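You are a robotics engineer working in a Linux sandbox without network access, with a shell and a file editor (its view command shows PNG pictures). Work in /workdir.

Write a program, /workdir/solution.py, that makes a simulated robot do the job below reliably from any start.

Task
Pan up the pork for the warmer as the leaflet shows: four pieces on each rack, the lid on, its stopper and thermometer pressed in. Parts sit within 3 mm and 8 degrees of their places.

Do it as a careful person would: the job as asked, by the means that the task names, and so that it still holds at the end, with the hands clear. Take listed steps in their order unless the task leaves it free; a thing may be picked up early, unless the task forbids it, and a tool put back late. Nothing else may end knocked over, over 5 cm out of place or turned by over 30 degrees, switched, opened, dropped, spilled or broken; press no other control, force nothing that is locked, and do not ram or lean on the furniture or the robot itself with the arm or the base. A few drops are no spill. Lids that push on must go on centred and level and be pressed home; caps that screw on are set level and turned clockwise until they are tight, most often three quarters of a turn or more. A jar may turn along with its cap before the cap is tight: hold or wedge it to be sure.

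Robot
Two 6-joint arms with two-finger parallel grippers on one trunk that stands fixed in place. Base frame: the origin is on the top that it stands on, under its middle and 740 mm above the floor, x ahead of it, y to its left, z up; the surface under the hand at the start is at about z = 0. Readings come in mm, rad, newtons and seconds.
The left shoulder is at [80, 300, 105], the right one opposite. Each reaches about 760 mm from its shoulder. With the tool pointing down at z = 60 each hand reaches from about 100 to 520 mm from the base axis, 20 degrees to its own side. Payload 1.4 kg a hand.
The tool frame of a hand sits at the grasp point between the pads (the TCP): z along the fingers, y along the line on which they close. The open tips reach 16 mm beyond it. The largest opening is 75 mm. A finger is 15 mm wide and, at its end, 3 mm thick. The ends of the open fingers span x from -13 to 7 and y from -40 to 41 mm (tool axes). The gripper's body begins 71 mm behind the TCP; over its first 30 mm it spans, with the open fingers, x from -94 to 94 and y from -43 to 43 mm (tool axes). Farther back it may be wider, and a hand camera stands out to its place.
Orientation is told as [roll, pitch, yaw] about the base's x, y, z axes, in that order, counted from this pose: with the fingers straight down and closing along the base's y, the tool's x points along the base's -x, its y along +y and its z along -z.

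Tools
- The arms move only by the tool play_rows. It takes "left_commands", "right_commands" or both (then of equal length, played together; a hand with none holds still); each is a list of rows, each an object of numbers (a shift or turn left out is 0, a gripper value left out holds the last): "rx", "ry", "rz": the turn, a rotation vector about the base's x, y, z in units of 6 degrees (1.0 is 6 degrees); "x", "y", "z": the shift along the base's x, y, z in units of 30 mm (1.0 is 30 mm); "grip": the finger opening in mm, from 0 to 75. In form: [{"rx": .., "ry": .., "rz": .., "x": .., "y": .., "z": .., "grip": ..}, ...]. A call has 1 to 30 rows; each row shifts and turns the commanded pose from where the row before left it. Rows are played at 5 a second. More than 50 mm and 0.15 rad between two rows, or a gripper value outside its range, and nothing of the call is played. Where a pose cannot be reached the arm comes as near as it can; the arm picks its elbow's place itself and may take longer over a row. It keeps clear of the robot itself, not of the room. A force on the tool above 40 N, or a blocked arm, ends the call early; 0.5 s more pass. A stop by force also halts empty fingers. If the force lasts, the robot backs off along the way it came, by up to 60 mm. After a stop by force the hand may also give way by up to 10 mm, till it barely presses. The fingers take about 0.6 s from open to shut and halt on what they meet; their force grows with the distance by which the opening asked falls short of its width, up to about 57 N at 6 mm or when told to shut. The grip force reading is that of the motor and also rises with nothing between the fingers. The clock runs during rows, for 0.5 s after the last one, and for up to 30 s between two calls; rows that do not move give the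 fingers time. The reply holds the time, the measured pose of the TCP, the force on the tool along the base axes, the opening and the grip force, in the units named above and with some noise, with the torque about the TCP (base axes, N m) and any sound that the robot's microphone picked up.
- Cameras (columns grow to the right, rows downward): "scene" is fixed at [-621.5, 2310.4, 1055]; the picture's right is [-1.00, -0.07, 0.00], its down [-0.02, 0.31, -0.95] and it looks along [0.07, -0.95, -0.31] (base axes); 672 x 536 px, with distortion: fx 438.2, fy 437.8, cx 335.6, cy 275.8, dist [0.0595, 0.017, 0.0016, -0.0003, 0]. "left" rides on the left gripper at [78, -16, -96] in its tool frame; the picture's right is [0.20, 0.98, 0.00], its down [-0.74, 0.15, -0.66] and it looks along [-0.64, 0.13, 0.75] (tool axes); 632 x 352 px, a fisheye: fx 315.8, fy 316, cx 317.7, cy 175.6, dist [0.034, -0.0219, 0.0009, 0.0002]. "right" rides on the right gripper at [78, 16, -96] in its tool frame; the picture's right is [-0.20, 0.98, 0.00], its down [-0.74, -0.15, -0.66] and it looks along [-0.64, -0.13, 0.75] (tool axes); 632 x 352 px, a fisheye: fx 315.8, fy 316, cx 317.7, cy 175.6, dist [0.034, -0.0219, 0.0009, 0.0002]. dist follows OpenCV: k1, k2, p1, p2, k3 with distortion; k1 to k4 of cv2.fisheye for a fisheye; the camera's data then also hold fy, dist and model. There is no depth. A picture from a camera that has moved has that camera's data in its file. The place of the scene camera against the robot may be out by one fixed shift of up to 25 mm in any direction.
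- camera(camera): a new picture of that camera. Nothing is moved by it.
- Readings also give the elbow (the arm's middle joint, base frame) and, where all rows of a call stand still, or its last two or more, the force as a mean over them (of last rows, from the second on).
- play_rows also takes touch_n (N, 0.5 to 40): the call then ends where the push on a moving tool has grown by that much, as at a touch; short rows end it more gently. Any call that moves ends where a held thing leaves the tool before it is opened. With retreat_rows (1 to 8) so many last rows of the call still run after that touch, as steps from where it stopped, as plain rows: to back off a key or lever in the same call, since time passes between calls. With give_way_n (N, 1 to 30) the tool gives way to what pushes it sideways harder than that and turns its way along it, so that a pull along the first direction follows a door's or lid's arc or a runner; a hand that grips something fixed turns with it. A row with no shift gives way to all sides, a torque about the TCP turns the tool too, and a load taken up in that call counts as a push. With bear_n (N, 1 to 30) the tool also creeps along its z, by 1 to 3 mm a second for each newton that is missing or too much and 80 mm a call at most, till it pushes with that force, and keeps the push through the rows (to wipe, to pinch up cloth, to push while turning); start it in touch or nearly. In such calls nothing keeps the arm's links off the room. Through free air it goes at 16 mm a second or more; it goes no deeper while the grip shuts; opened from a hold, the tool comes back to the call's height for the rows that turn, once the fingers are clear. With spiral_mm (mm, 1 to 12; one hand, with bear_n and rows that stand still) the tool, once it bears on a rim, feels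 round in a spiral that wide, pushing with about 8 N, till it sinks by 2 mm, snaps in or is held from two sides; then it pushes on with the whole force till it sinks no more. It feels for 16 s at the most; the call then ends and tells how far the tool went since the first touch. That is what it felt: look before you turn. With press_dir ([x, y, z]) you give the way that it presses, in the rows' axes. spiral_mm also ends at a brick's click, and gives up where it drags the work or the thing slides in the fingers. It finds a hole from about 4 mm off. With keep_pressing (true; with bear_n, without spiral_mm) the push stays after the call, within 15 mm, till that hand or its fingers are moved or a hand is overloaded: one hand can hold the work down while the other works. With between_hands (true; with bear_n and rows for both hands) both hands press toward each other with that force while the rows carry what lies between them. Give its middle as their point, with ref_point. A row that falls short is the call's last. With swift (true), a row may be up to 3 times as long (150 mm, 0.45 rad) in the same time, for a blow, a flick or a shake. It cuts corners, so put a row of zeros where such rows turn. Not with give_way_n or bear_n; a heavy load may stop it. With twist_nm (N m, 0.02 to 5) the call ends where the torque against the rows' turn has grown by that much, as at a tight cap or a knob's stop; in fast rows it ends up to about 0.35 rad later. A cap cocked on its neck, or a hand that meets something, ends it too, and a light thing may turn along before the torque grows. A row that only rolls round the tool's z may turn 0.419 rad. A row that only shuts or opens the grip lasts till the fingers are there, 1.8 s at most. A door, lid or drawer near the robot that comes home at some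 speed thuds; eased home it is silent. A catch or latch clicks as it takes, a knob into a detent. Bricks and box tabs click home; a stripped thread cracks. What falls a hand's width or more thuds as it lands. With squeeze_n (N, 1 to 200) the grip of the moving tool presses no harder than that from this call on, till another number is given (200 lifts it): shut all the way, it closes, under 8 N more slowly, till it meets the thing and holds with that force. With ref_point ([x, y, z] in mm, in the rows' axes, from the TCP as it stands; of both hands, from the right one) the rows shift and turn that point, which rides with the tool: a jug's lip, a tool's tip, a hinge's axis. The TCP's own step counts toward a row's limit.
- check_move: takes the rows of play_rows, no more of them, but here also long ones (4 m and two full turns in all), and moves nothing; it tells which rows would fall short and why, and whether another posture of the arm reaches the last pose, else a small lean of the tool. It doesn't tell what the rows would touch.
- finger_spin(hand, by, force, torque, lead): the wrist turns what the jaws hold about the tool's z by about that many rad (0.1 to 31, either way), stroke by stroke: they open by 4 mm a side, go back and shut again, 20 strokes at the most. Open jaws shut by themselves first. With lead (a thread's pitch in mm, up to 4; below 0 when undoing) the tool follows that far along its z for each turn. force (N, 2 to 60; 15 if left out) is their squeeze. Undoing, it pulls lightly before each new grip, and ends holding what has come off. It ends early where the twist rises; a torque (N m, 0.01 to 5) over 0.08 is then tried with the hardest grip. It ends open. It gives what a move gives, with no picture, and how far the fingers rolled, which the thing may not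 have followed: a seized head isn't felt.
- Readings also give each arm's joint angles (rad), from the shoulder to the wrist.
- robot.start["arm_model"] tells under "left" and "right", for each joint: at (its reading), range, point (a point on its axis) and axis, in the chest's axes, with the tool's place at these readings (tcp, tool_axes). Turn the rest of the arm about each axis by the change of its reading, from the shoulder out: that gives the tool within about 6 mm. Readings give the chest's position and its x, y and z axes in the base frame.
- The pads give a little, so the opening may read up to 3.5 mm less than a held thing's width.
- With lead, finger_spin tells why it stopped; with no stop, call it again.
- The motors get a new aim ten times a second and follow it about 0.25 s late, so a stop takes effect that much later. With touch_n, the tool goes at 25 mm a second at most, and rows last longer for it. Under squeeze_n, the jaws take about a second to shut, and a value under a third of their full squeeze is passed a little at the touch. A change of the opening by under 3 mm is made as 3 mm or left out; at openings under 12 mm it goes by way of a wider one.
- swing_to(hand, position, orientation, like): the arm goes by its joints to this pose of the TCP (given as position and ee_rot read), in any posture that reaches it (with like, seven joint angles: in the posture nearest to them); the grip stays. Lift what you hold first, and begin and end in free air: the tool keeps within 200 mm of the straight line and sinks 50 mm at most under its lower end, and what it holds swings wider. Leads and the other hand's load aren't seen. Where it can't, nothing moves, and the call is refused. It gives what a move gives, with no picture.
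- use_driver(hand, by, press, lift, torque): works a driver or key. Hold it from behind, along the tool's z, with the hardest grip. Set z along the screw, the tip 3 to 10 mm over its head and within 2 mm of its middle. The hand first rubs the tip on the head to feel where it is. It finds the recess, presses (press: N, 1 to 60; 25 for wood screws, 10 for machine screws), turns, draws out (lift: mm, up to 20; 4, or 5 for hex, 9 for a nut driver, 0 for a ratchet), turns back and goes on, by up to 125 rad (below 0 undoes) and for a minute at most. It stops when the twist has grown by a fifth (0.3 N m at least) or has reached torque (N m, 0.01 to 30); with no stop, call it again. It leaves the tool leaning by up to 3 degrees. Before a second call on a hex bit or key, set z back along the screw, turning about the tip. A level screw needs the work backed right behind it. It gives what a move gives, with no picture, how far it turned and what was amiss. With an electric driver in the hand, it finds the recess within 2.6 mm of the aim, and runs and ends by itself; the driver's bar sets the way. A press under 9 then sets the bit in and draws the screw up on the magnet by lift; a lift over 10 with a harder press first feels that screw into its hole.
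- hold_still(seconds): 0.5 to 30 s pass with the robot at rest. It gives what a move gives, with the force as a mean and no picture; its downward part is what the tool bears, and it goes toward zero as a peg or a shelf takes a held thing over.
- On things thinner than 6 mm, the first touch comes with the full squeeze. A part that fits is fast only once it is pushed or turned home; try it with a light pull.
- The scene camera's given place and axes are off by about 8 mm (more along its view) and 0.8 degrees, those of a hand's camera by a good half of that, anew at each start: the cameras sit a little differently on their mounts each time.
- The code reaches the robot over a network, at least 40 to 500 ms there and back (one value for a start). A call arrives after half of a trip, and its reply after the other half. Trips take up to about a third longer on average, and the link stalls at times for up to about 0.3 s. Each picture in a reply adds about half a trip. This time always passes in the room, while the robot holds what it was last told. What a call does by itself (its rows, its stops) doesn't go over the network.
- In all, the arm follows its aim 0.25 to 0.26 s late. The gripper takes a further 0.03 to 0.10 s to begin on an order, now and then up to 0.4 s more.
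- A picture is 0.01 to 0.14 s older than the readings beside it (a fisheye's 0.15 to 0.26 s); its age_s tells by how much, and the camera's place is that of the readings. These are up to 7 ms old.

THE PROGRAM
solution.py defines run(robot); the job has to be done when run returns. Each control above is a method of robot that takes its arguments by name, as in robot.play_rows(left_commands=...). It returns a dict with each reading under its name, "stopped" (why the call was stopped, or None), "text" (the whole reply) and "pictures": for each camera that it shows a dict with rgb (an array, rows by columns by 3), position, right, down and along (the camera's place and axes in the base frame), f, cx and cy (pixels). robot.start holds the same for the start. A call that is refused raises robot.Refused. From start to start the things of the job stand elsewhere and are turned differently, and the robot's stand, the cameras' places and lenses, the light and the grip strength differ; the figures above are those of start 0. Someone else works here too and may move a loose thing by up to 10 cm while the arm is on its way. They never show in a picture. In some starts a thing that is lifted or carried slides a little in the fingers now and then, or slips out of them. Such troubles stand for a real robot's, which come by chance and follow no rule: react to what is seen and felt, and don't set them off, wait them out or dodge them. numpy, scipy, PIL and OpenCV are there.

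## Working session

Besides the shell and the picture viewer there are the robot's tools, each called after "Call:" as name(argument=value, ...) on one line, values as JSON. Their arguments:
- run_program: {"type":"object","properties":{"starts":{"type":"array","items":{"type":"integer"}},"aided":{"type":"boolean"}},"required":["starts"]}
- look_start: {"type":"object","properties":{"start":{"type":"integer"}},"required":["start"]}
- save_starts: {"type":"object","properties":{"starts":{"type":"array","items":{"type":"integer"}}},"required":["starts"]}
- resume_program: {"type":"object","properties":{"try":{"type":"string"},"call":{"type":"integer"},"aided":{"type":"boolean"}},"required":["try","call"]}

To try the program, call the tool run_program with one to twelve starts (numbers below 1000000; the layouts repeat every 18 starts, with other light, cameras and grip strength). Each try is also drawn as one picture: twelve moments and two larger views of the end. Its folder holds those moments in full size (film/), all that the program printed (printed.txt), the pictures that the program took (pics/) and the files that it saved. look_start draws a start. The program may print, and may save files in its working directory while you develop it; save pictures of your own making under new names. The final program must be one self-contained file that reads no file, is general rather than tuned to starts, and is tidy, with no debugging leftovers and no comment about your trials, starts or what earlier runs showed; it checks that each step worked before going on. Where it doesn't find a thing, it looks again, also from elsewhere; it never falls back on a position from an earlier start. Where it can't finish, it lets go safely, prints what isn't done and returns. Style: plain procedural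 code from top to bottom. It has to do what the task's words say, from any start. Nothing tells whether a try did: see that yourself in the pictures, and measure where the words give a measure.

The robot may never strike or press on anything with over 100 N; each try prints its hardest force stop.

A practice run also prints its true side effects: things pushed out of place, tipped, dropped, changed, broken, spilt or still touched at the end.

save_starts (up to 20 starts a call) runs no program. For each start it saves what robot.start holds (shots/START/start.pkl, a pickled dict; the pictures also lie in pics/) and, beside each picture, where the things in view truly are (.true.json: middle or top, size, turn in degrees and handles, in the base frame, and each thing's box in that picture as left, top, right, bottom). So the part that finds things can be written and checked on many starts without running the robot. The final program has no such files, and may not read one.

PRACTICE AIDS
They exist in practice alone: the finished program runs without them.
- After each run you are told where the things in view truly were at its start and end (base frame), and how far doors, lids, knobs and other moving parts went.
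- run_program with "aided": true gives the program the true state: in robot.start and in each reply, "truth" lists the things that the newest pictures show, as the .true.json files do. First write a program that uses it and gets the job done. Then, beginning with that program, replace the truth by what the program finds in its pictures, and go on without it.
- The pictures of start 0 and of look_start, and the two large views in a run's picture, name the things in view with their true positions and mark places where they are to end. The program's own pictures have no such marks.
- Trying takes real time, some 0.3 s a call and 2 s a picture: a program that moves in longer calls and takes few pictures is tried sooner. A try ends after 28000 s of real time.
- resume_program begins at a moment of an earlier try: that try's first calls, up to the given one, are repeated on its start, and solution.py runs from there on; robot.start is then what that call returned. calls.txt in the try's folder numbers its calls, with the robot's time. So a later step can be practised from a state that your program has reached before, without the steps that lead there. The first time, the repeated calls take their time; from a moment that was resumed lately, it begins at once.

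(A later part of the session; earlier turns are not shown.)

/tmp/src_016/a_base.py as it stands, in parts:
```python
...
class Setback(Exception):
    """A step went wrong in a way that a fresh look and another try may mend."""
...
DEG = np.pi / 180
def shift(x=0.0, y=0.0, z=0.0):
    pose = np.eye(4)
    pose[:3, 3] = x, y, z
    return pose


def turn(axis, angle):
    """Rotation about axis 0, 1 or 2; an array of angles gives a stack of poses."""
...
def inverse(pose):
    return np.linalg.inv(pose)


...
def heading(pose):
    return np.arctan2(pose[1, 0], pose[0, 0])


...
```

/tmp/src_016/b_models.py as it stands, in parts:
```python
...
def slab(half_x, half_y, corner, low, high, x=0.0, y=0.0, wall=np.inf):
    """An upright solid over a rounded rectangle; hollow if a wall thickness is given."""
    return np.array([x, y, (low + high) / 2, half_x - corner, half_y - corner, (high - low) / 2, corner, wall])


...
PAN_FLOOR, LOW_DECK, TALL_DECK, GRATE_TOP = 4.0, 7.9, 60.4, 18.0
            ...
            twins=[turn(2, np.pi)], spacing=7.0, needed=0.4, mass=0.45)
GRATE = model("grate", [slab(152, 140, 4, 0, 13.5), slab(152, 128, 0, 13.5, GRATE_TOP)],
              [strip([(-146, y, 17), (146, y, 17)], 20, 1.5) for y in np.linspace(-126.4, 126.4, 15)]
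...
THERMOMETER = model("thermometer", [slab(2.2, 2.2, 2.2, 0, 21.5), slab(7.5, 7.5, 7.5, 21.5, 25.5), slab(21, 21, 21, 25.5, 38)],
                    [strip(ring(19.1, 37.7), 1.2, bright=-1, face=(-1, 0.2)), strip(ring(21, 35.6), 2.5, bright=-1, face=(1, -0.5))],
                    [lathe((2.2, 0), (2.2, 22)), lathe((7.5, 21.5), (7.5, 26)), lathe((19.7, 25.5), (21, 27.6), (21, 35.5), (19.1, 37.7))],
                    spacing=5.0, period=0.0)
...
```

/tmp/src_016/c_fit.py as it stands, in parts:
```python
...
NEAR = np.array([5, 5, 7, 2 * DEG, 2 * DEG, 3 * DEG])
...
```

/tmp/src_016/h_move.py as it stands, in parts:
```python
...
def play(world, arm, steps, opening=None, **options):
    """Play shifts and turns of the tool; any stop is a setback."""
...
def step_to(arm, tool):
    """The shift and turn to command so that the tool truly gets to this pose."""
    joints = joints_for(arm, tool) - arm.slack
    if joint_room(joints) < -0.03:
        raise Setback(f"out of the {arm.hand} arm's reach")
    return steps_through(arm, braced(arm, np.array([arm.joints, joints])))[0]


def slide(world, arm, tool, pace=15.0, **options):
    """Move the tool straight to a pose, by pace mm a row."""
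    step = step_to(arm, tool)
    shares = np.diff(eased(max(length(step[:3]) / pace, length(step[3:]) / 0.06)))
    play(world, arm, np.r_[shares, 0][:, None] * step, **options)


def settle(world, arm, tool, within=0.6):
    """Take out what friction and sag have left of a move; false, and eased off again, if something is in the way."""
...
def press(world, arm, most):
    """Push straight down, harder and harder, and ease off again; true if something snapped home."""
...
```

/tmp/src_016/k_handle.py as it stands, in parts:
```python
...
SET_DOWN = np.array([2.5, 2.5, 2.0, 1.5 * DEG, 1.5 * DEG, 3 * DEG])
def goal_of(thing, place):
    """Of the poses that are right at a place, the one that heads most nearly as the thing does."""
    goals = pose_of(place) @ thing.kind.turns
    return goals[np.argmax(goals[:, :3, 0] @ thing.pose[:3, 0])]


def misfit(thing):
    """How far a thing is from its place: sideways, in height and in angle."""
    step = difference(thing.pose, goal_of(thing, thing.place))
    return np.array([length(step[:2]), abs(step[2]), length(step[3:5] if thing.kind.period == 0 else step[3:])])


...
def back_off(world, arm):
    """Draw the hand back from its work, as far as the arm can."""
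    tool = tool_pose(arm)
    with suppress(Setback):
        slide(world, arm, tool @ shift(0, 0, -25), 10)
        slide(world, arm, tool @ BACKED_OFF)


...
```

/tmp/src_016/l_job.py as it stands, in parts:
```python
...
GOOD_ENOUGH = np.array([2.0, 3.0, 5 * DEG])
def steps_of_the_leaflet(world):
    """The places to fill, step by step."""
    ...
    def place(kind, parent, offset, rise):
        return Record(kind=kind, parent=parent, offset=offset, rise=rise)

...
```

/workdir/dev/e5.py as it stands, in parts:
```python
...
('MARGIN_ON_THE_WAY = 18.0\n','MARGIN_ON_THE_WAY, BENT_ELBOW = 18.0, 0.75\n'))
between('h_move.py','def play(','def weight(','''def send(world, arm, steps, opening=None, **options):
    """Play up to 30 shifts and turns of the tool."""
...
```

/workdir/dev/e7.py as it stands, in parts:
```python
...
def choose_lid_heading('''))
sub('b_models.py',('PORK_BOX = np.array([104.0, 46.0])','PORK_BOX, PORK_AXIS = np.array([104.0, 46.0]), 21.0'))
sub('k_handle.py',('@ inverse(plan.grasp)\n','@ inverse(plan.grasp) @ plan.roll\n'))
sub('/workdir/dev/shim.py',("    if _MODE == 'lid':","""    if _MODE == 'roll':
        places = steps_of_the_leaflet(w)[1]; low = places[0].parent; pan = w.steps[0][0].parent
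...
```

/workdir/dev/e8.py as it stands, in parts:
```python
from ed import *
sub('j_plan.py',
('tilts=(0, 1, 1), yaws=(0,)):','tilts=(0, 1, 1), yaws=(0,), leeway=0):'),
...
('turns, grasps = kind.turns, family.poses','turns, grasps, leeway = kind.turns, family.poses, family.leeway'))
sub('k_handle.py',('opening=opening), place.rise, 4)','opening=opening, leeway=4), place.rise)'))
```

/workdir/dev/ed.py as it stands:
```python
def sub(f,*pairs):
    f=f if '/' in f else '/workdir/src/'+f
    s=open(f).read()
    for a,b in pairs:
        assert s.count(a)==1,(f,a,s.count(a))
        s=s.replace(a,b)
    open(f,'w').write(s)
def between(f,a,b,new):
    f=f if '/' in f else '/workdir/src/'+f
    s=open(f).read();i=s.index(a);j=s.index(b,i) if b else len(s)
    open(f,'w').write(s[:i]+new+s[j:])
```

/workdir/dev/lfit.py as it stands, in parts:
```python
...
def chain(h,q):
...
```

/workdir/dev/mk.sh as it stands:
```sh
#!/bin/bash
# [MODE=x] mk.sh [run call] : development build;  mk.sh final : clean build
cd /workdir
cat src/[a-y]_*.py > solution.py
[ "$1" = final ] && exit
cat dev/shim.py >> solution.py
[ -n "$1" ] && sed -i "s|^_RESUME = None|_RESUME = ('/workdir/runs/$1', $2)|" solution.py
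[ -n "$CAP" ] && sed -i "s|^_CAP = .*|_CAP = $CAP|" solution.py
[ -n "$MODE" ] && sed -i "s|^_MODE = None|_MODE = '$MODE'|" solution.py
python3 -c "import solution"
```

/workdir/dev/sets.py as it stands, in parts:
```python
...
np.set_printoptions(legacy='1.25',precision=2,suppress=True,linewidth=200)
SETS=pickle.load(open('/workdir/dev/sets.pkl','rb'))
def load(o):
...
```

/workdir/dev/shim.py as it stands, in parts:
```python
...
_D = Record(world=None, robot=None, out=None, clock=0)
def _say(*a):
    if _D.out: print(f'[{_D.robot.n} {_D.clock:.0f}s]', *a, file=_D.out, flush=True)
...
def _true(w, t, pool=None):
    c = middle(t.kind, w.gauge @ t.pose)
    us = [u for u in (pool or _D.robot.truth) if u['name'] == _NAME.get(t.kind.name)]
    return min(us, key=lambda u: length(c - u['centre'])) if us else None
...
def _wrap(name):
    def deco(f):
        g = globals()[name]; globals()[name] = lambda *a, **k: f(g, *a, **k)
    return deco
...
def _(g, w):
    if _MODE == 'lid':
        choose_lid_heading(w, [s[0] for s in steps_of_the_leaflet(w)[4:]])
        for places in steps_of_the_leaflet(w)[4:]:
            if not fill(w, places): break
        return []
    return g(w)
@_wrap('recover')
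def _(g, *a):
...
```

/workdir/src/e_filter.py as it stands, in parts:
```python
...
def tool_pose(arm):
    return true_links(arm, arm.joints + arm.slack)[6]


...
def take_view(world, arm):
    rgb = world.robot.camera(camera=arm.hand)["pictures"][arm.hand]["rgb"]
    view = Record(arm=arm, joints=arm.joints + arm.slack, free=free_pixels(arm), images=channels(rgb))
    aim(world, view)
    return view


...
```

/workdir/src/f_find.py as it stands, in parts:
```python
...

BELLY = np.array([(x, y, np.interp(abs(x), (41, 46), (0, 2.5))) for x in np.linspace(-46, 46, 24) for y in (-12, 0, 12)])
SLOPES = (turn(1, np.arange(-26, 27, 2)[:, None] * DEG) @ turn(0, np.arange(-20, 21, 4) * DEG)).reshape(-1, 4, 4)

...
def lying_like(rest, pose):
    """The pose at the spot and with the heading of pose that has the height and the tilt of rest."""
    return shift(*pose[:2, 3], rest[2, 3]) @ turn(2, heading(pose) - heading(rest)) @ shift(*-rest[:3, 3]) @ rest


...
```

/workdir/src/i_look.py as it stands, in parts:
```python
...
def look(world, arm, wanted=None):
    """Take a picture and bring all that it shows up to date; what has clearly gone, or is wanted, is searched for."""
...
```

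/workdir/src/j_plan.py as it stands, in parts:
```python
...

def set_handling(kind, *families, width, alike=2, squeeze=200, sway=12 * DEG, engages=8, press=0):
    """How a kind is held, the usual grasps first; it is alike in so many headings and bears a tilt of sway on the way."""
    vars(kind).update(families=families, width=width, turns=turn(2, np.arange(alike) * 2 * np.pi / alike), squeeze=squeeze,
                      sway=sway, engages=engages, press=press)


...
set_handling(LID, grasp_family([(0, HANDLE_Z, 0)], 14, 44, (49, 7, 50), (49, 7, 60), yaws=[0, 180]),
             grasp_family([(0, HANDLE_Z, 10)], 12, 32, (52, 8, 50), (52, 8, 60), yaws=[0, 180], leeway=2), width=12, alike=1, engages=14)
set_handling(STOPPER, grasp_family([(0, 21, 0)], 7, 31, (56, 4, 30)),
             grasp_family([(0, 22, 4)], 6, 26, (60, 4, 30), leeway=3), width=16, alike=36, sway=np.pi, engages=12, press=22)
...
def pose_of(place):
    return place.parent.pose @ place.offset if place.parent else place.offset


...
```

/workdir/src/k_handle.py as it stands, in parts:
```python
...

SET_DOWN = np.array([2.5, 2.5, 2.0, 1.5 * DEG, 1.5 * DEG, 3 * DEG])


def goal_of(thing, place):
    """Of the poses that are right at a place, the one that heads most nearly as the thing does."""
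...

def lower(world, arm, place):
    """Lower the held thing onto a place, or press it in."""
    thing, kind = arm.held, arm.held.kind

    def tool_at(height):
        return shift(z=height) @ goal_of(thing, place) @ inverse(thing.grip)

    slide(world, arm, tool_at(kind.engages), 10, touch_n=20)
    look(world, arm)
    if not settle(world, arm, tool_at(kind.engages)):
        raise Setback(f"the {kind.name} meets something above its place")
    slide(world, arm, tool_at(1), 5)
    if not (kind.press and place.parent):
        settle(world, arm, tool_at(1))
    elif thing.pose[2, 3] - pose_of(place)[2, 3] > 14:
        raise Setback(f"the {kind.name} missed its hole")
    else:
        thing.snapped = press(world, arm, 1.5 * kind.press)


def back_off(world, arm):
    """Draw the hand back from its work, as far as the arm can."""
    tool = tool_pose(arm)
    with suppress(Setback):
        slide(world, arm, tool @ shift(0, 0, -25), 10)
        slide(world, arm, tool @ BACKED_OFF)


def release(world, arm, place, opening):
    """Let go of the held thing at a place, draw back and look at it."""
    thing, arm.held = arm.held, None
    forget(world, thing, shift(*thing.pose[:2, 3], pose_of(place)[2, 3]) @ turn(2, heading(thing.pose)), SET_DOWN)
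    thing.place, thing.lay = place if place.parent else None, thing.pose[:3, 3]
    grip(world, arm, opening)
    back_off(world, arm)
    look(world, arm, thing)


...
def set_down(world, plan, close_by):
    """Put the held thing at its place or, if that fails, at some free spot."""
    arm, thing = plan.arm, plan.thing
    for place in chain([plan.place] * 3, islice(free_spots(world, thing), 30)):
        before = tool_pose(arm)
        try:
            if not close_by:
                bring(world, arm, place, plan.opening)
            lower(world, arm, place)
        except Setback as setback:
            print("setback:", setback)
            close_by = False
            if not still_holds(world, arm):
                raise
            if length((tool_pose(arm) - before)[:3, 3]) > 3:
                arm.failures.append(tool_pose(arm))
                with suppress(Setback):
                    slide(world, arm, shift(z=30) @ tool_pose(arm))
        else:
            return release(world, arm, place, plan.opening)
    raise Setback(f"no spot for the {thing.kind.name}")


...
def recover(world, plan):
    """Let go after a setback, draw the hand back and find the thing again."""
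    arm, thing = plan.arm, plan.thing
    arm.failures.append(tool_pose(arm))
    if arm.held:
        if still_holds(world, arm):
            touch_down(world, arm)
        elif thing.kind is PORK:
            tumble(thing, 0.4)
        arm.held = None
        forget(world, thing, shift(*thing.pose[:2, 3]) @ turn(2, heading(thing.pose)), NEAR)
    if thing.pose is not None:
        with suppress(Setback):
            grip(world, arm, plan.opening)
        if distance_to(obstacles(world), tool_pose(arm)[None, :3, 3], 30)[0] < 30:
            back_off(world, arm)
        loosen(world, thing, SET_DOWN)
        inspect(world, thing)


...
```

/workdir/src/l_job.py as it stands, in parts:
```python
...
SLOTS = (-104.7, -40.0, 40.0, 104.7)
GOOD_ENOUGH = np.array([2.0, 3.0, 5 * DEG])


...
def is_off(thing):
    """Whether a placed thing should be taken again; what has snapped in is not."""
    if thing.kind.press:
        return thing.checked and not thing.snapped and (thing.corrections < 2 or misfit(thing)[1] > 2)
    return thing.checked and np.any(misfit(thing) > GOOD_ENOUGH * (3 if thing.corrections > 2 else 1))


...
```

View /workdir/v/a.jpg

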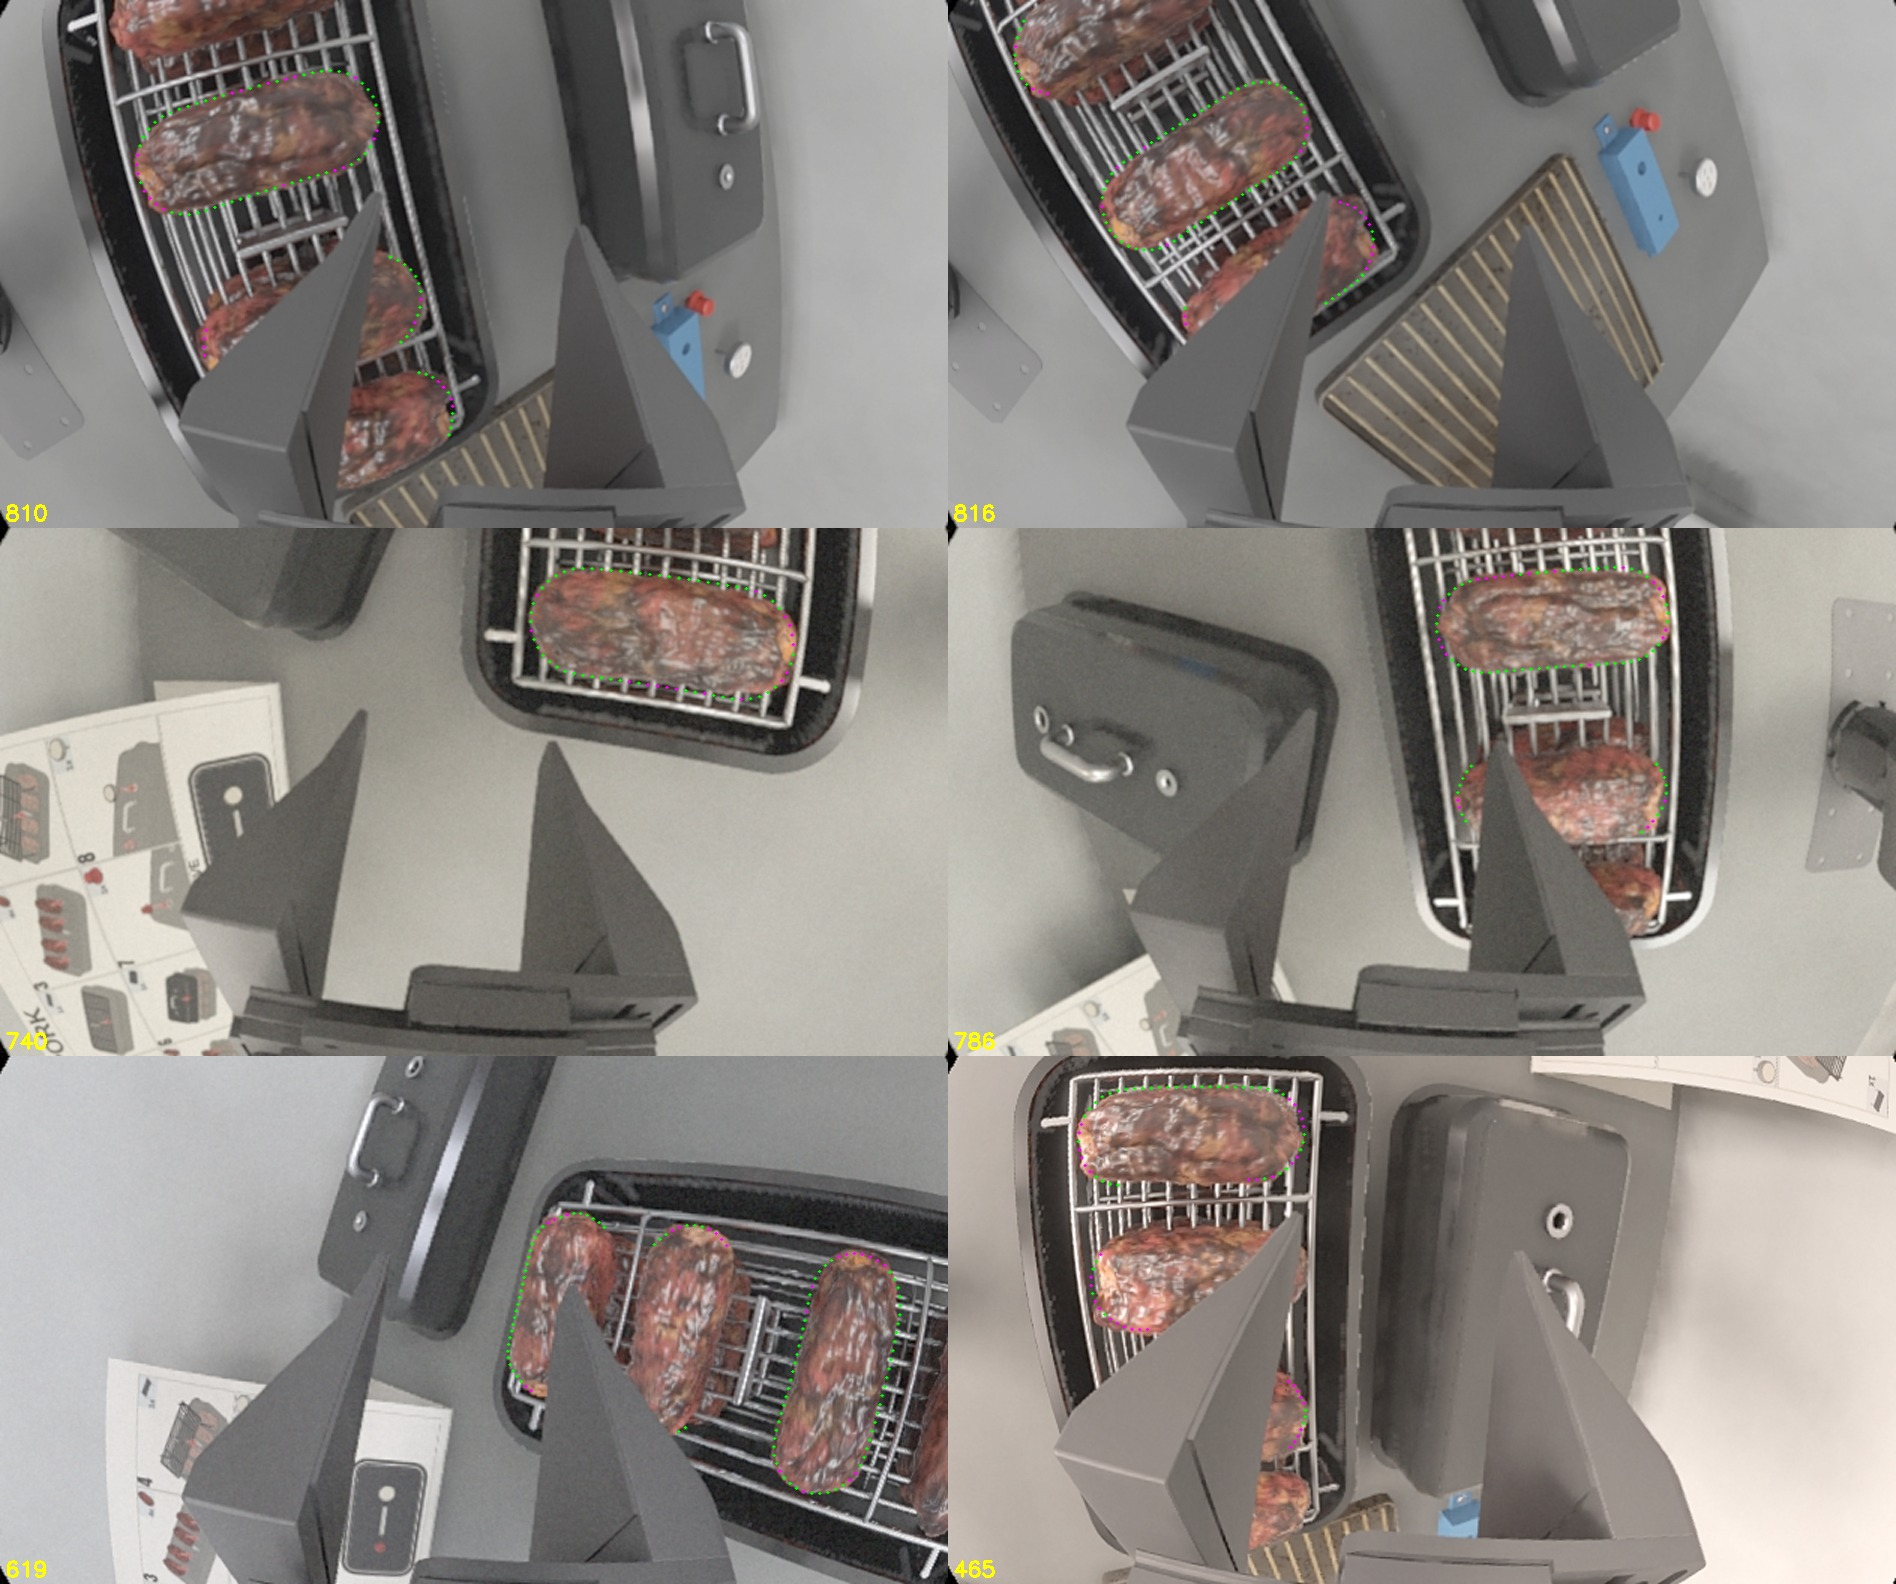

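```bash
cd /workdir; cat > /tmp/e3.py <<'E'
import sys; sys.path.insert(0,'/workdir/dev')
from ed import *
sub('f_find.py',
("""BELLY = np.array([(x, y, np.interp(abs(x), (41, 46), (0, 2.5))) for x in np.linspace(-46, 46, 24) for y in (-12, 0, 12)])""",
 """BELLY = np.array([(x, y * np.sqrt(1 - (x / 45) ** 2), 0) for x in np.linspace(-44, 44, 23) for y in (-12, 0, 12)])"""),
("np.arange(-20, 21, 4)","np.arange(-12, 13, 4)"))
sub('b_models.py',("slab(152, 140, 4, 0, 13.5), slab(152, 128, 0, 13.5, GRATE_TOP)","slab(152, 140, 8, 0, 13.5), slab(149, 128, 0, 13.5, GRATE_TOP)"))
sub('h_move.py',
('''    """Move the tool straight to a pose, by pace mm a row."""
    step = step_to(arm, tool)
    shares''','''    """Move the tool straight to a pose, by pace mm a row; gives the step that was commanded."""
    step = step_to(arm, tool)
    shares'''),
("""    play(world, arm, np.r_[shares, 0][:, None] * step, **options)
""","""    play(world, arm, np.r_[shares, 0][:, None] * step, **options)
    return step
"""))
between('k_handle.py','def lower(','def back_off(','''def tool_over(thing, place, x, y, height):
    """The pose of the tool that holds a thing so far from its place."""
    return shift(x, y, height) @ goal_of(thing, place) @ inverse(thing.grip)


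def find_hole(world, arm, place):
    """Set the tip of the held thing down at one point after another till it sinks into its hole."""
    thing, kind = arm.held, arm.held.kind
    for x, y in HOPS:
        settle(world, arm, tool_over(thing, place, x, y, kind.engages))
        step = slide(world, arm, tool_over(thing, place, x, y, 1), 5)
        if thing.pose[2, 3] - pose_of(place)[2, 3] < 14:
            return
        play(world, arm, [-step / 3] * 3)
    raise Setback(f"the {kind.name} missed its hole")


def lower(world, arm, place):
    """Lower the held thing onto a place, or press it in; at a free spot it may land wherever it touches."""
    thing, kind = arm.held, arm.held.kind
    slide(world, arm, tool_over(thing, place, 0, 0, kind.engages), 10, touch_n=20)
    look(world, arm)
    if not settle(world, arm, tool_over(thing, place, 0, 0, kind.engages)):
        if place.parent:
            raise Setback(f"the {kind.name} meets something above its place")
    elif kind.press and place.parent:
        find_hole(world, arm, place)
        thing.snapped = press(world, arm, 1.5 * kind.press)
    else:
        slide(world, arm, tool_over(thing, place, 0, 0, 1), 5)
        settle(world, arm, tool_over(thing, place, 0, 0, 1))


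''')
sub('k_handle.py',
("""1.5 * DEG, 1.5 * DEG, 3 * DEG])
""","""1.5 * DEG, 1.5 * DEG, 3 * DEG])
HOPS = [(0, 0)] + [(radius * np.cos(angle), radius * np.sin(angle)) for radius, count in ((1.8, 5), (3.3, 8))
                   for angle in np.arange(count) * 6 * np.pi / count]
"""),
("""shift(*thing.pose[:2, 3], pose_of(place)[2, 3]) @ turn(2, heading(thing.pose)), SET_DOWN)""","""lying_like(goal_of(thing, place), thing.pose), SET_DOWN)"""),
("""shift(*thing.pose[:2, 3]) @ turn(2, heading(thing.pose)), NEAR)""","""lying_like(shift(), thing.pose), NEAR)"""),
("chain([plan.place] * 3,","chain([plan.place] * 2,"))
sub('l_job.py',
("""GOOD_ENOUGH = np.array([2.0, 3.0, 5 * DEG])
""",""),
("""    return thing.checked and np.any(misfit(thing) > GOOD_ENOUGH * (3 if thing.corrections > 2 else 1))
""","""    allowed = np.array([thing.kind.accuracy, 3.0, 5 * DEG]) * (1.2 ** thing.corrections if thing.corrections < 4 else 3)
    return thing.checked and np.any(misfit(thing) > allowed)
"""))
sub('j_plan.py',
("engages=8, press=0):","engages=8, press=0, accuracy=1.4):"),
("""is alike in so many headings and bears a tilt of sway on the way.\"\"\"""","""is alike in so many headings and bears a tilt of sway on the way.

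    It meets its place from the height engages, is pressed in with press newtons and has to sit within accuracy.
    \"\"\""""),
("engages=engages, press=press)","engages=engages, press=press, accuracy=accuracy)"),
("alike=1, engages=14)","alike=1,\n             engages=14, accuracy=3.2)"))
E
python3 /tmp/e3.py; OMP_NUM_THREADS=1 python3 dev/n3.py | cut -c1-110; grep -n "set_handling" -A2 src/j_plan.py; grep -E "PLAN|PLACED|PRINT|PRESS|settle|held|look" runs/016_start44/dev.txt | awk -F'[][ ]' '$2>=680 && $2<=760' | cut -c1-220
```

```text
16 13 true z 22.0 tilt 88 | at true: z 20 roll 0 pitch 0 | at est: z 20 roll 0 pitch 0 | est: z 26 roll -1 pit
12 10 true z 22.0 tilt 124 | at true: z 20 roll 0 pitch 0 | at est: z 20 roll 0 pitch 0 | est: z 24 roll -1 pi
12 11 true z 27.0 tilt 16 | at true: z 27 roll 8 pitch -10 | at est: z 27 roll -12 pitch 8 | est: z 27 roll -1
12 12 true z 33.0 tilt 20 | at true: z 33 roll -4 pitch -18 | at est: z 33 roll 0 pitch 18 | est: z 32 roll 0 
12 14 true z 22.0 tilt 124 | at true: z 20 roll 0 pitch 0 | at est: z 20 roll 0 pitch 0 | est: z 24 roll -0 pi
10 10 true z 24.0 tilt 24 | at true: z 20 roll 0 pitch 0 | at est: z 20 roll 0 pitch 0 | est: z 23 roll -0 pit
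10 14 true z 22.0 tilt 124 | at true: z 20 roll 0 pitch 0 | at est: z 20 roll 0 pitch 0 | est: z 25 roll 1 pit
9 12 true z 22.0 tilt 124 | at true: z 20 roll 0 pitch 0 | at est: z 20 roll 0 pitch 0 | est: z 23 roll -1 pit
7 13 true z 22.0 tilt 88 | at true: z 20 roll 0 pitch 0 | at est: z 20 roll 0 pitch 0 | est: z 24 roll -0 pitc
6 12 true z 27.0 tilt 12 | at true: z 27 roll 0 pitch -10 | at est: z 27 roll -12 pitch -8 | est: z 24 roll -1
6 13 true z 22.0 tilt 124 | at true: z 20 roll 0 pitch 0 | at est: z 20 roll 0 pitch 0 | est: z 24 roll -1 pit
5 10 true z 30.0 tilt 14 | at true: z 30 roll 0 pitch -14 | at est: z 30 roll -0 pitch -14 | est: z 30 roll 1 
5 11 true z 29.0 tilt 18 | at true: z 30 roll 12 pitch 12 | at est: z 30 roll -12 pitch -12 | est: z 30 roll 0
1 14 true z 22.0 tilt 124 | at true: z 20 roll 0 pitch 0 | at est: z 20 roll 0 pitch 0 | est: z 23 roll -1 pit
0 14 true z 29.0 tilt 14 | at true: z 29 roll -12 pitch 12 | at est: z 30 roll 0 pitch -14 | est: z 28 roll -0
14 8 true z 31.0 tilt 19 | at true: z 31 roll -12 pitch 14 | at est: z 31 roll -12 pitch 14 | est: z 31 roll 1
14 9 true z 35.0 tilt 24 | at true: z 34 roll -8 pitch 20 | at est: z 35 roll 8 pitch -22 | est: z 34 roll 0 p
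11 8 true z 29.0 tilt 14 | at true: z 30 roll 0 pitch 12 | at est: z 30 roll -0 pitch -14 | est: z 28 roll 0 p
11 12 true z 32.0 tilt 19 | at true: z 32 roll -12 pitch -16 | at est: z 32 roll -12 pitch -16 | est: z 33 rol
30:def set_handling(kind, *families, width, alike=2, squeeze=200, sway=12 * DEG, engages=8, press=0, accuracy=1.4):
31-    """How a kind is held, the usual grasps first; it is alike in so many headings and bears a tilt of sway on the way.
32-
--
39:set_handling(PORK, grasp_family([(0, 20, 0)], 10.5, 56, (50, 10, 40), (10, 10, 8)),
40-             grasp_family([(0, 20, 4), (0, 26, 4.5), (0, 30, 6), (-15, 26, 6), (15, 26, 6)], 10.5, 50, (50, 10, 40), (30, 10, 12)),
41-             grasp_family([(0, 22, 12), (0, 26, 12)], 7, 49, (40, 20, 40), (45, 15, 30), leeway=3), width=42, squeeze=25, sway=np.pi)
--
43:set_handling(LOW_RACK, *tab_grasps(LOW_DECK), width=4)
44:set_handling(TALL_RACK, *tab_grasps(TALL_DECK), width=4)
45:set_handling(LID, grasp_family([(0, HANDLE_Z, 0)], 14, 44, (49, 7, 50), (49, 7, 60), yaws=[0, 180]),
46-             grasp_family([(0, HANDLE_Z, 10)], 12, 32, (52, 8, 50), (52, 8, 60), yaws=[0, 180], leeway=2), width=12, alike=1,
47-             engages=14, accuracy=3.2)
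48:set_handling(STOPPER, grasp_family([(0, 21, 0)], 7, 31, (56, 4, 30)),
49-             grasp_family([(0, 22, 4)], 6, 26, (60, 4, 30), leeway=3), width=16, alike=36, sway=np.pi, engages=12, press=22)
50:set_handling(THERMOMETER, grasp_family([(0, 32, 0), (0, 35, 1)], 5, 58, (56, 4, 40)),
51-             grasp_family([(0, 32, 4)], 7, 58, (56, 4, 40), (32, 8, 8)),
52-             grasp_family([(0, 33, 8)], 5, 51, (60, 4, 40), (16, 8, 8), leeway=3), width=42, alike=36, sway=np.pi, engages=25, press=18)
[680 1268s]   held True [ 0.3 -0.  -0.2] [0.  0.2 0. ] err [-1.4 -1.1 -0.3] yaw -0.0 tilt 1/3
[680 1268s]   look lid:0.5/0.59/5 | None
[681 1270s]   settle 1  [-0.1 -1.3 -0.8] [-0.3 -0.  -0.5] 0.2 deg [-0.2, -0.6, 1.2]
[688 1280s] PRESS True calls 6 from z 128.9 moved [-0.5  0.6 -3.5]
[692 1285s]   look lid:0.5/0.81/1 sto:1.0/0.90/0 | stopper True err [-1.  -1.   0.4] yaw -0.0 tilt 0/0
[692 1285s] PLACED stopper [0.4 0.  0.6] TRUE off [ 0.5 -0.6] z [125.0, 154.0] yaw -66 tilt 0
[694 1288s]   look lid:0.3/0.61/1 sto:1.0/0.98/2 | stopper True err [-1.9 -1.1 -0.1] yaw -0.0 tilt 0/0
[697 1296s]   look the:1.0/0.65/1 hol:0.4/0.57/1 | thermometer True err [ 1.3 -1.1  0.4] yaw -0.0 tilt 1/0
[697 1296s] PLAN right thermometer 16 [ 572. -186.    0.] -> [294. 184. 112.]  cost 1.9 lean 37 tilt 0 true 0 cpu 241
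[699 1301s]   look the:1.0/0.77/0 | thermometer True err [ 1.1 -1.1  0.4] yaw -0.0 tilt 1/0
[702 1305s]   look the:1.0/0.69/0 | None
[705 1310s]   settle 3  [1.1 2.1 2.4] [ 0.9 -1.1  0.2] 0.2 deg [-1.9, -1.3, -0.5]
[710 1320s]   held False [0. 0. 0.] [0. 0. 0.] err [ 1.1 -1.7  1.4] yaw -0.0 tilt 0/1
[710 1320s]   look lid:0.5/0.63/1 sto:0.5/0.95/1 | lid True err [-0.3  0.7 -0.5] yaw 0.1 tilt 0/0
[711 1322s]   settle 1  [ 1.7  0.8 -4.5] [1.1 0.1 1.1] 0.3 deg [2.3, 3.4, 1.2]
[713 1324s]   held False [0. 0. 0.] [0. 0. 0.] err [ 0.  -2.1  1. ] yaw -0.0 tilt 1/2
[713 1324s]   look lid:0.4/0.65/4 sto:0.5/0.94/1 | None
[718 1331s]   settle 5  [-0.6  0.5 -3.9] [-0.8 -0.2 -0.3] 0.1 deg [-0.5, -0.2, -0.9]
[719 1333s] PRINT setback: the thermometer missed its hole
[723 1339s]   held False [0. 0. 0.] [0. 0. 0.] err [ 2.4 -0.2  1.2] yaw -0.0 tilt 0/1
[723 1339s]   look lid:0.4/0.61/12 | lid True err [-0.5  0.5 -0.5] yaw 0.1 tilt 0/0
[726 1343s]   settle 3  [ 3.9 -2.6  0.8] [-0.4  1.  -4.6] 0.5 deg [0.6, 3.5, 0.5]
[728 1345s]   held True [ 0.5 -0.2 -0.4] [ 0.2  2.3 -0.1] err [ 0.  -2.1  0.7] yaw -0.0 tilt 3/1
[728 1345s]   look lid:0.4/0.50/7 | None
[730 1348s]   settle 2  [-1.6  2.5 -2.3] [-0.2  0.2  0.6] 0.2 deg [0.0, 1.0, 0.0]
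[731 1350s] PRINT setback: the thermometer missed its hole
[735 1356s]   held True [ 0.8  0.1 -0.7] [-0.   0.6  0. ] err [ 0.4 -0.9  1.3] yaw -0.0 tilt 1/2
[735 1356s]   look lid:0.5/0.51/1 sto:0.7/0.75/1 hol:0.7/0.75/19 | lid True err [-0.2  0.8 -0.5] yaw -0.0 tilt 0/0
[736 1358s]   settle 1  [ 2.4 -1.3  2. ] [ 0.3 -0.3 -5. ] 0.5 deg [0.6, 0.7, -0.6]
[738 1359s]   held True [-0.2  0.3  0.1] [-0.2 -0.3  0.3] err [ 0.4 -0.7  1.3] yaw -0.0 tilt 1/2
[738 1359s]   look lid:0.5/0.48/1 sto:0.8/0.76/1 hol:0.7/0.77/20 | None
[742 1365s]   settle 4  [-1.2 -0.4 -0.2] [-0.9  0.1 -0.5] 0.2 deg [-0.2, -0.9, -0.7]
[743 1367s] PRINT setback: the thermometer missed its hole
[747 1376s]   held True [ 0.2 -0.6 -0.2] [ 0.5  0.8 -0.8] err [-1.1  0.   0.9] yaw -0.0 tilt 1/1
[747 1376s]   look lid!:0.3/0.32/11 | None
[747 1376s]   settle 0  [ 0.4  0.2 -1.9] [ 0.4  0.2 -1.9] 1.4 deg None
[749 1378s]   held True [-0.4 -0.1  0.3] [ 0.  -0.2 -0.1] err [-0.8 -1.   1.1] yaw -0.0 tilt 0/2
[749 1378s]   look lid!:0.4/0.22/3 | None
[753 1384s]   settle 4  [0.4 1.  4. ] [-0.   0.  -0.2] 0.2 deg [-0.9, -0.3, 0.0]
[755 1387s]   settle 1  [0.5 0.5 2.3] [-0.1 -0.4  0.5] 0.2 deg [0.0, -1.1, 0.5]
[759 1392s]   look lid!:0.6/0.25/10 the!:1.0/0.02/3 | thermometer False err [ 7.2 -7.3  7. ] yaw -0.0 tilt 0/56
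```

```bash
cd /workdir; cat > /tmp/e4.py <<'E'
import sys; sys.path.insert(0,'/workdir/dev')
from ed import *
sub('f_find.py',
("""BELLY = np.array([(x, y * np.sqrt(1 - (x / 45) ** 2), 0) for x in np.linspace(-44, 44, 23) for y in (-12, 0, 12)])""",
 """BELLY = np.array(list(product(np.linspace(-44, 44, 23), (-12, 0, 12), [0])))"""))
sub('/workdir/dev/shim.py',
("""    if _MODE == 'lid':
""","""    if _MODE in ('lid', 'hop'):
        w.steps = steps_of_the_leaflet(w)
"""),
("""@_wrap('recover')""","""@_wrap('find_hole')
def _(g, w, arm, place):
    t = arm.held; n = _D.robot.n
    def state(tag):
        take_view(w, arm); u = _true(w, t)
        return f"{tag} h {t.pose[2, 3] - pose_of(place)[2, 3]:.1f} xy {(t.pose - pose_of(place))[:2, 3].round(1)} F {_D.robot.last.get(arm.hand + '_wrist_force')} true {u and (u['foot_top_z'][0] - round(pose_of(place)[2, 3]), u['tilt'])} @{_D.robot.n}"
    if _MODE == 'hop' and not t.corrections:
        for i, r in enumerate((4, 3, 2, 1) if t.kind is THERMOMETER else (4.5, 2.5)):
            a = w.random.uniform(0, 6.3); x, y = r * np.cos(a), r * np.sin(a)
            settle(w, arm, tool_over(t, place, x, y, t.kind.engages)); s0 = state('above')
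            step = slide(w, arm, tool_over(t, place, x, y, 1), 5); s1 = state('down')
            more = np.array([0, 0, -8., 0, 0, 0]); play(w, arm, [more / 2, more / 2, more * 0]); s2 = state('more')
            play(w, arm, [-(step + more) / 3] * 3)
            _say('HOP', t.kind.name, r, 'lean %.0f' % (np.arccos(-tool_pose(arm)[2, 2]) / DEG), '|', s0, '|', s1, '|', s2); look(w, arm)
    n = _D.robot.n; g(w, arm, place); _say('HOLE', t.kind.name, 'calls', _D.robot.n - n, 'h %.1f' % (t.pose[2, 3] - pose_of(place)[2, 3]))
@_wrap('recover')"""))
E
python3 /tmp/e4.py; OMP_NUM_THREADS=1 python3 dev/n3.py | cut -c1-110; MODE=hop CAP=700 dev/mk.sh
```

```text
16 13 true z 22.0 tilt 88 | at true: z 20 roll 0 pitch 0 | at est: z 20 roll 0 pitch 0 | est: z 26 roll -1 pit
12 10 true z 22.0 tilt 124 | at true: z 20 roll 0 pitch 0 | at est: z 20 roll 0 pitch 0 | est: z 24 roll -1 pi
12 11 true z 27.0 tilt 16 | at true: z 29 roll 0 pitch -12 | at est: z 29 roll 0 pitch 12 | est: z 27 roll -1 
12 12 true z 33.0 tilt 20 | at true: z 33 roll 0 pitch -18 | at est: z 33 roll 0 pitch 18 | est: z 32 roll 0 p
12 14 true z 22.0 tilt 124 | at true: z 20 roll 0 pitch 0 | at est: z 20 roll 0 pitch 0 | est: z 24 roll -0 pi
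10 10 true z 24.0 tilt 24 | at true: z 20 roll 0 pitch 0 | at est: z 20 roll 0 pitch 0 | est: z 23 roll -0 pit
10 14 true z 22.0 tilt 124 | at true: z 20 roll 0 pitch 0 | at est: z 20 roll 0 pitch 0 | est: z 25 roll 1 pit
9 12 true z 22.0 tilt 124 | at true: z 20 roll 0 pitch 0 | at est: z 20 roll 0 pitch 0 | est: z 23 roll -1 pit
7 13 true z 22.0 tilt 88 | at true: z 20 roll 0 pitch 0 | at est: z 20 roll 0 pitch 0 | est: z 24 roll -0 pitc
6 12 true z 27.0 tilt 12 | at true: z 29 roll -12 pitch -8 | at est: z 27 roll 0 pitch -10 | est: z 24 roll -1
6 13 true z 22.0 tilt 124 | at true: z 20 roll 0 pitch 0 | at est: z 20 roll 0 pitch 0 | est: z 24 roll -1 pit
5 10 true z 30.0 tilt 14 | at true: z 30 roll 0 pitch -14 | at est: z 30 roll -0 pitch -14 | est: z 30 roll 1 
5 11 true z 29.0 tilt 18 | at true: z 31 roll 8 pitch 12 | at est: z 31 roll -12 pitch -12 | est: z 30 roll 0 
1 14 true z 22.0 tilt 124 | at true: z 20 roll 0 pitch 0 | at est: z 20 roll 0 pitch 0 | est: z 23 roll -1 pit
0 14 true z 29.0 tilt 14 | at true: z 30 roll -4 pitch 12 | at est: z 30 roll 0 pitch -14 | est: z 28 roll -0 
14 8 true z 31.0 tilt 19 | at true: z 32 roll -8 pitch 14 | at est: z 32 roll -8 pitch 14 | est: z 31 roll 1 p
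14 9 true z 35.0 tilt 24 | at true: z 34 roll -8 pitch 18 | at est: z 35 roll 8 pitch -20 | est: z 34 roll 0 p
11 8 true z 29.0 tilt 14 | at true: z 30 roll 0 pitch 12 | at est: z 30 roll -0 pitch -14 | est: z 28 roll 0 p
11 12 true z 32.0 tilt 19 | at true: z 33 roll 0 pitch -18 | at est: z 33 roll 0 pitch -18 | est: z 33 roll -0
```

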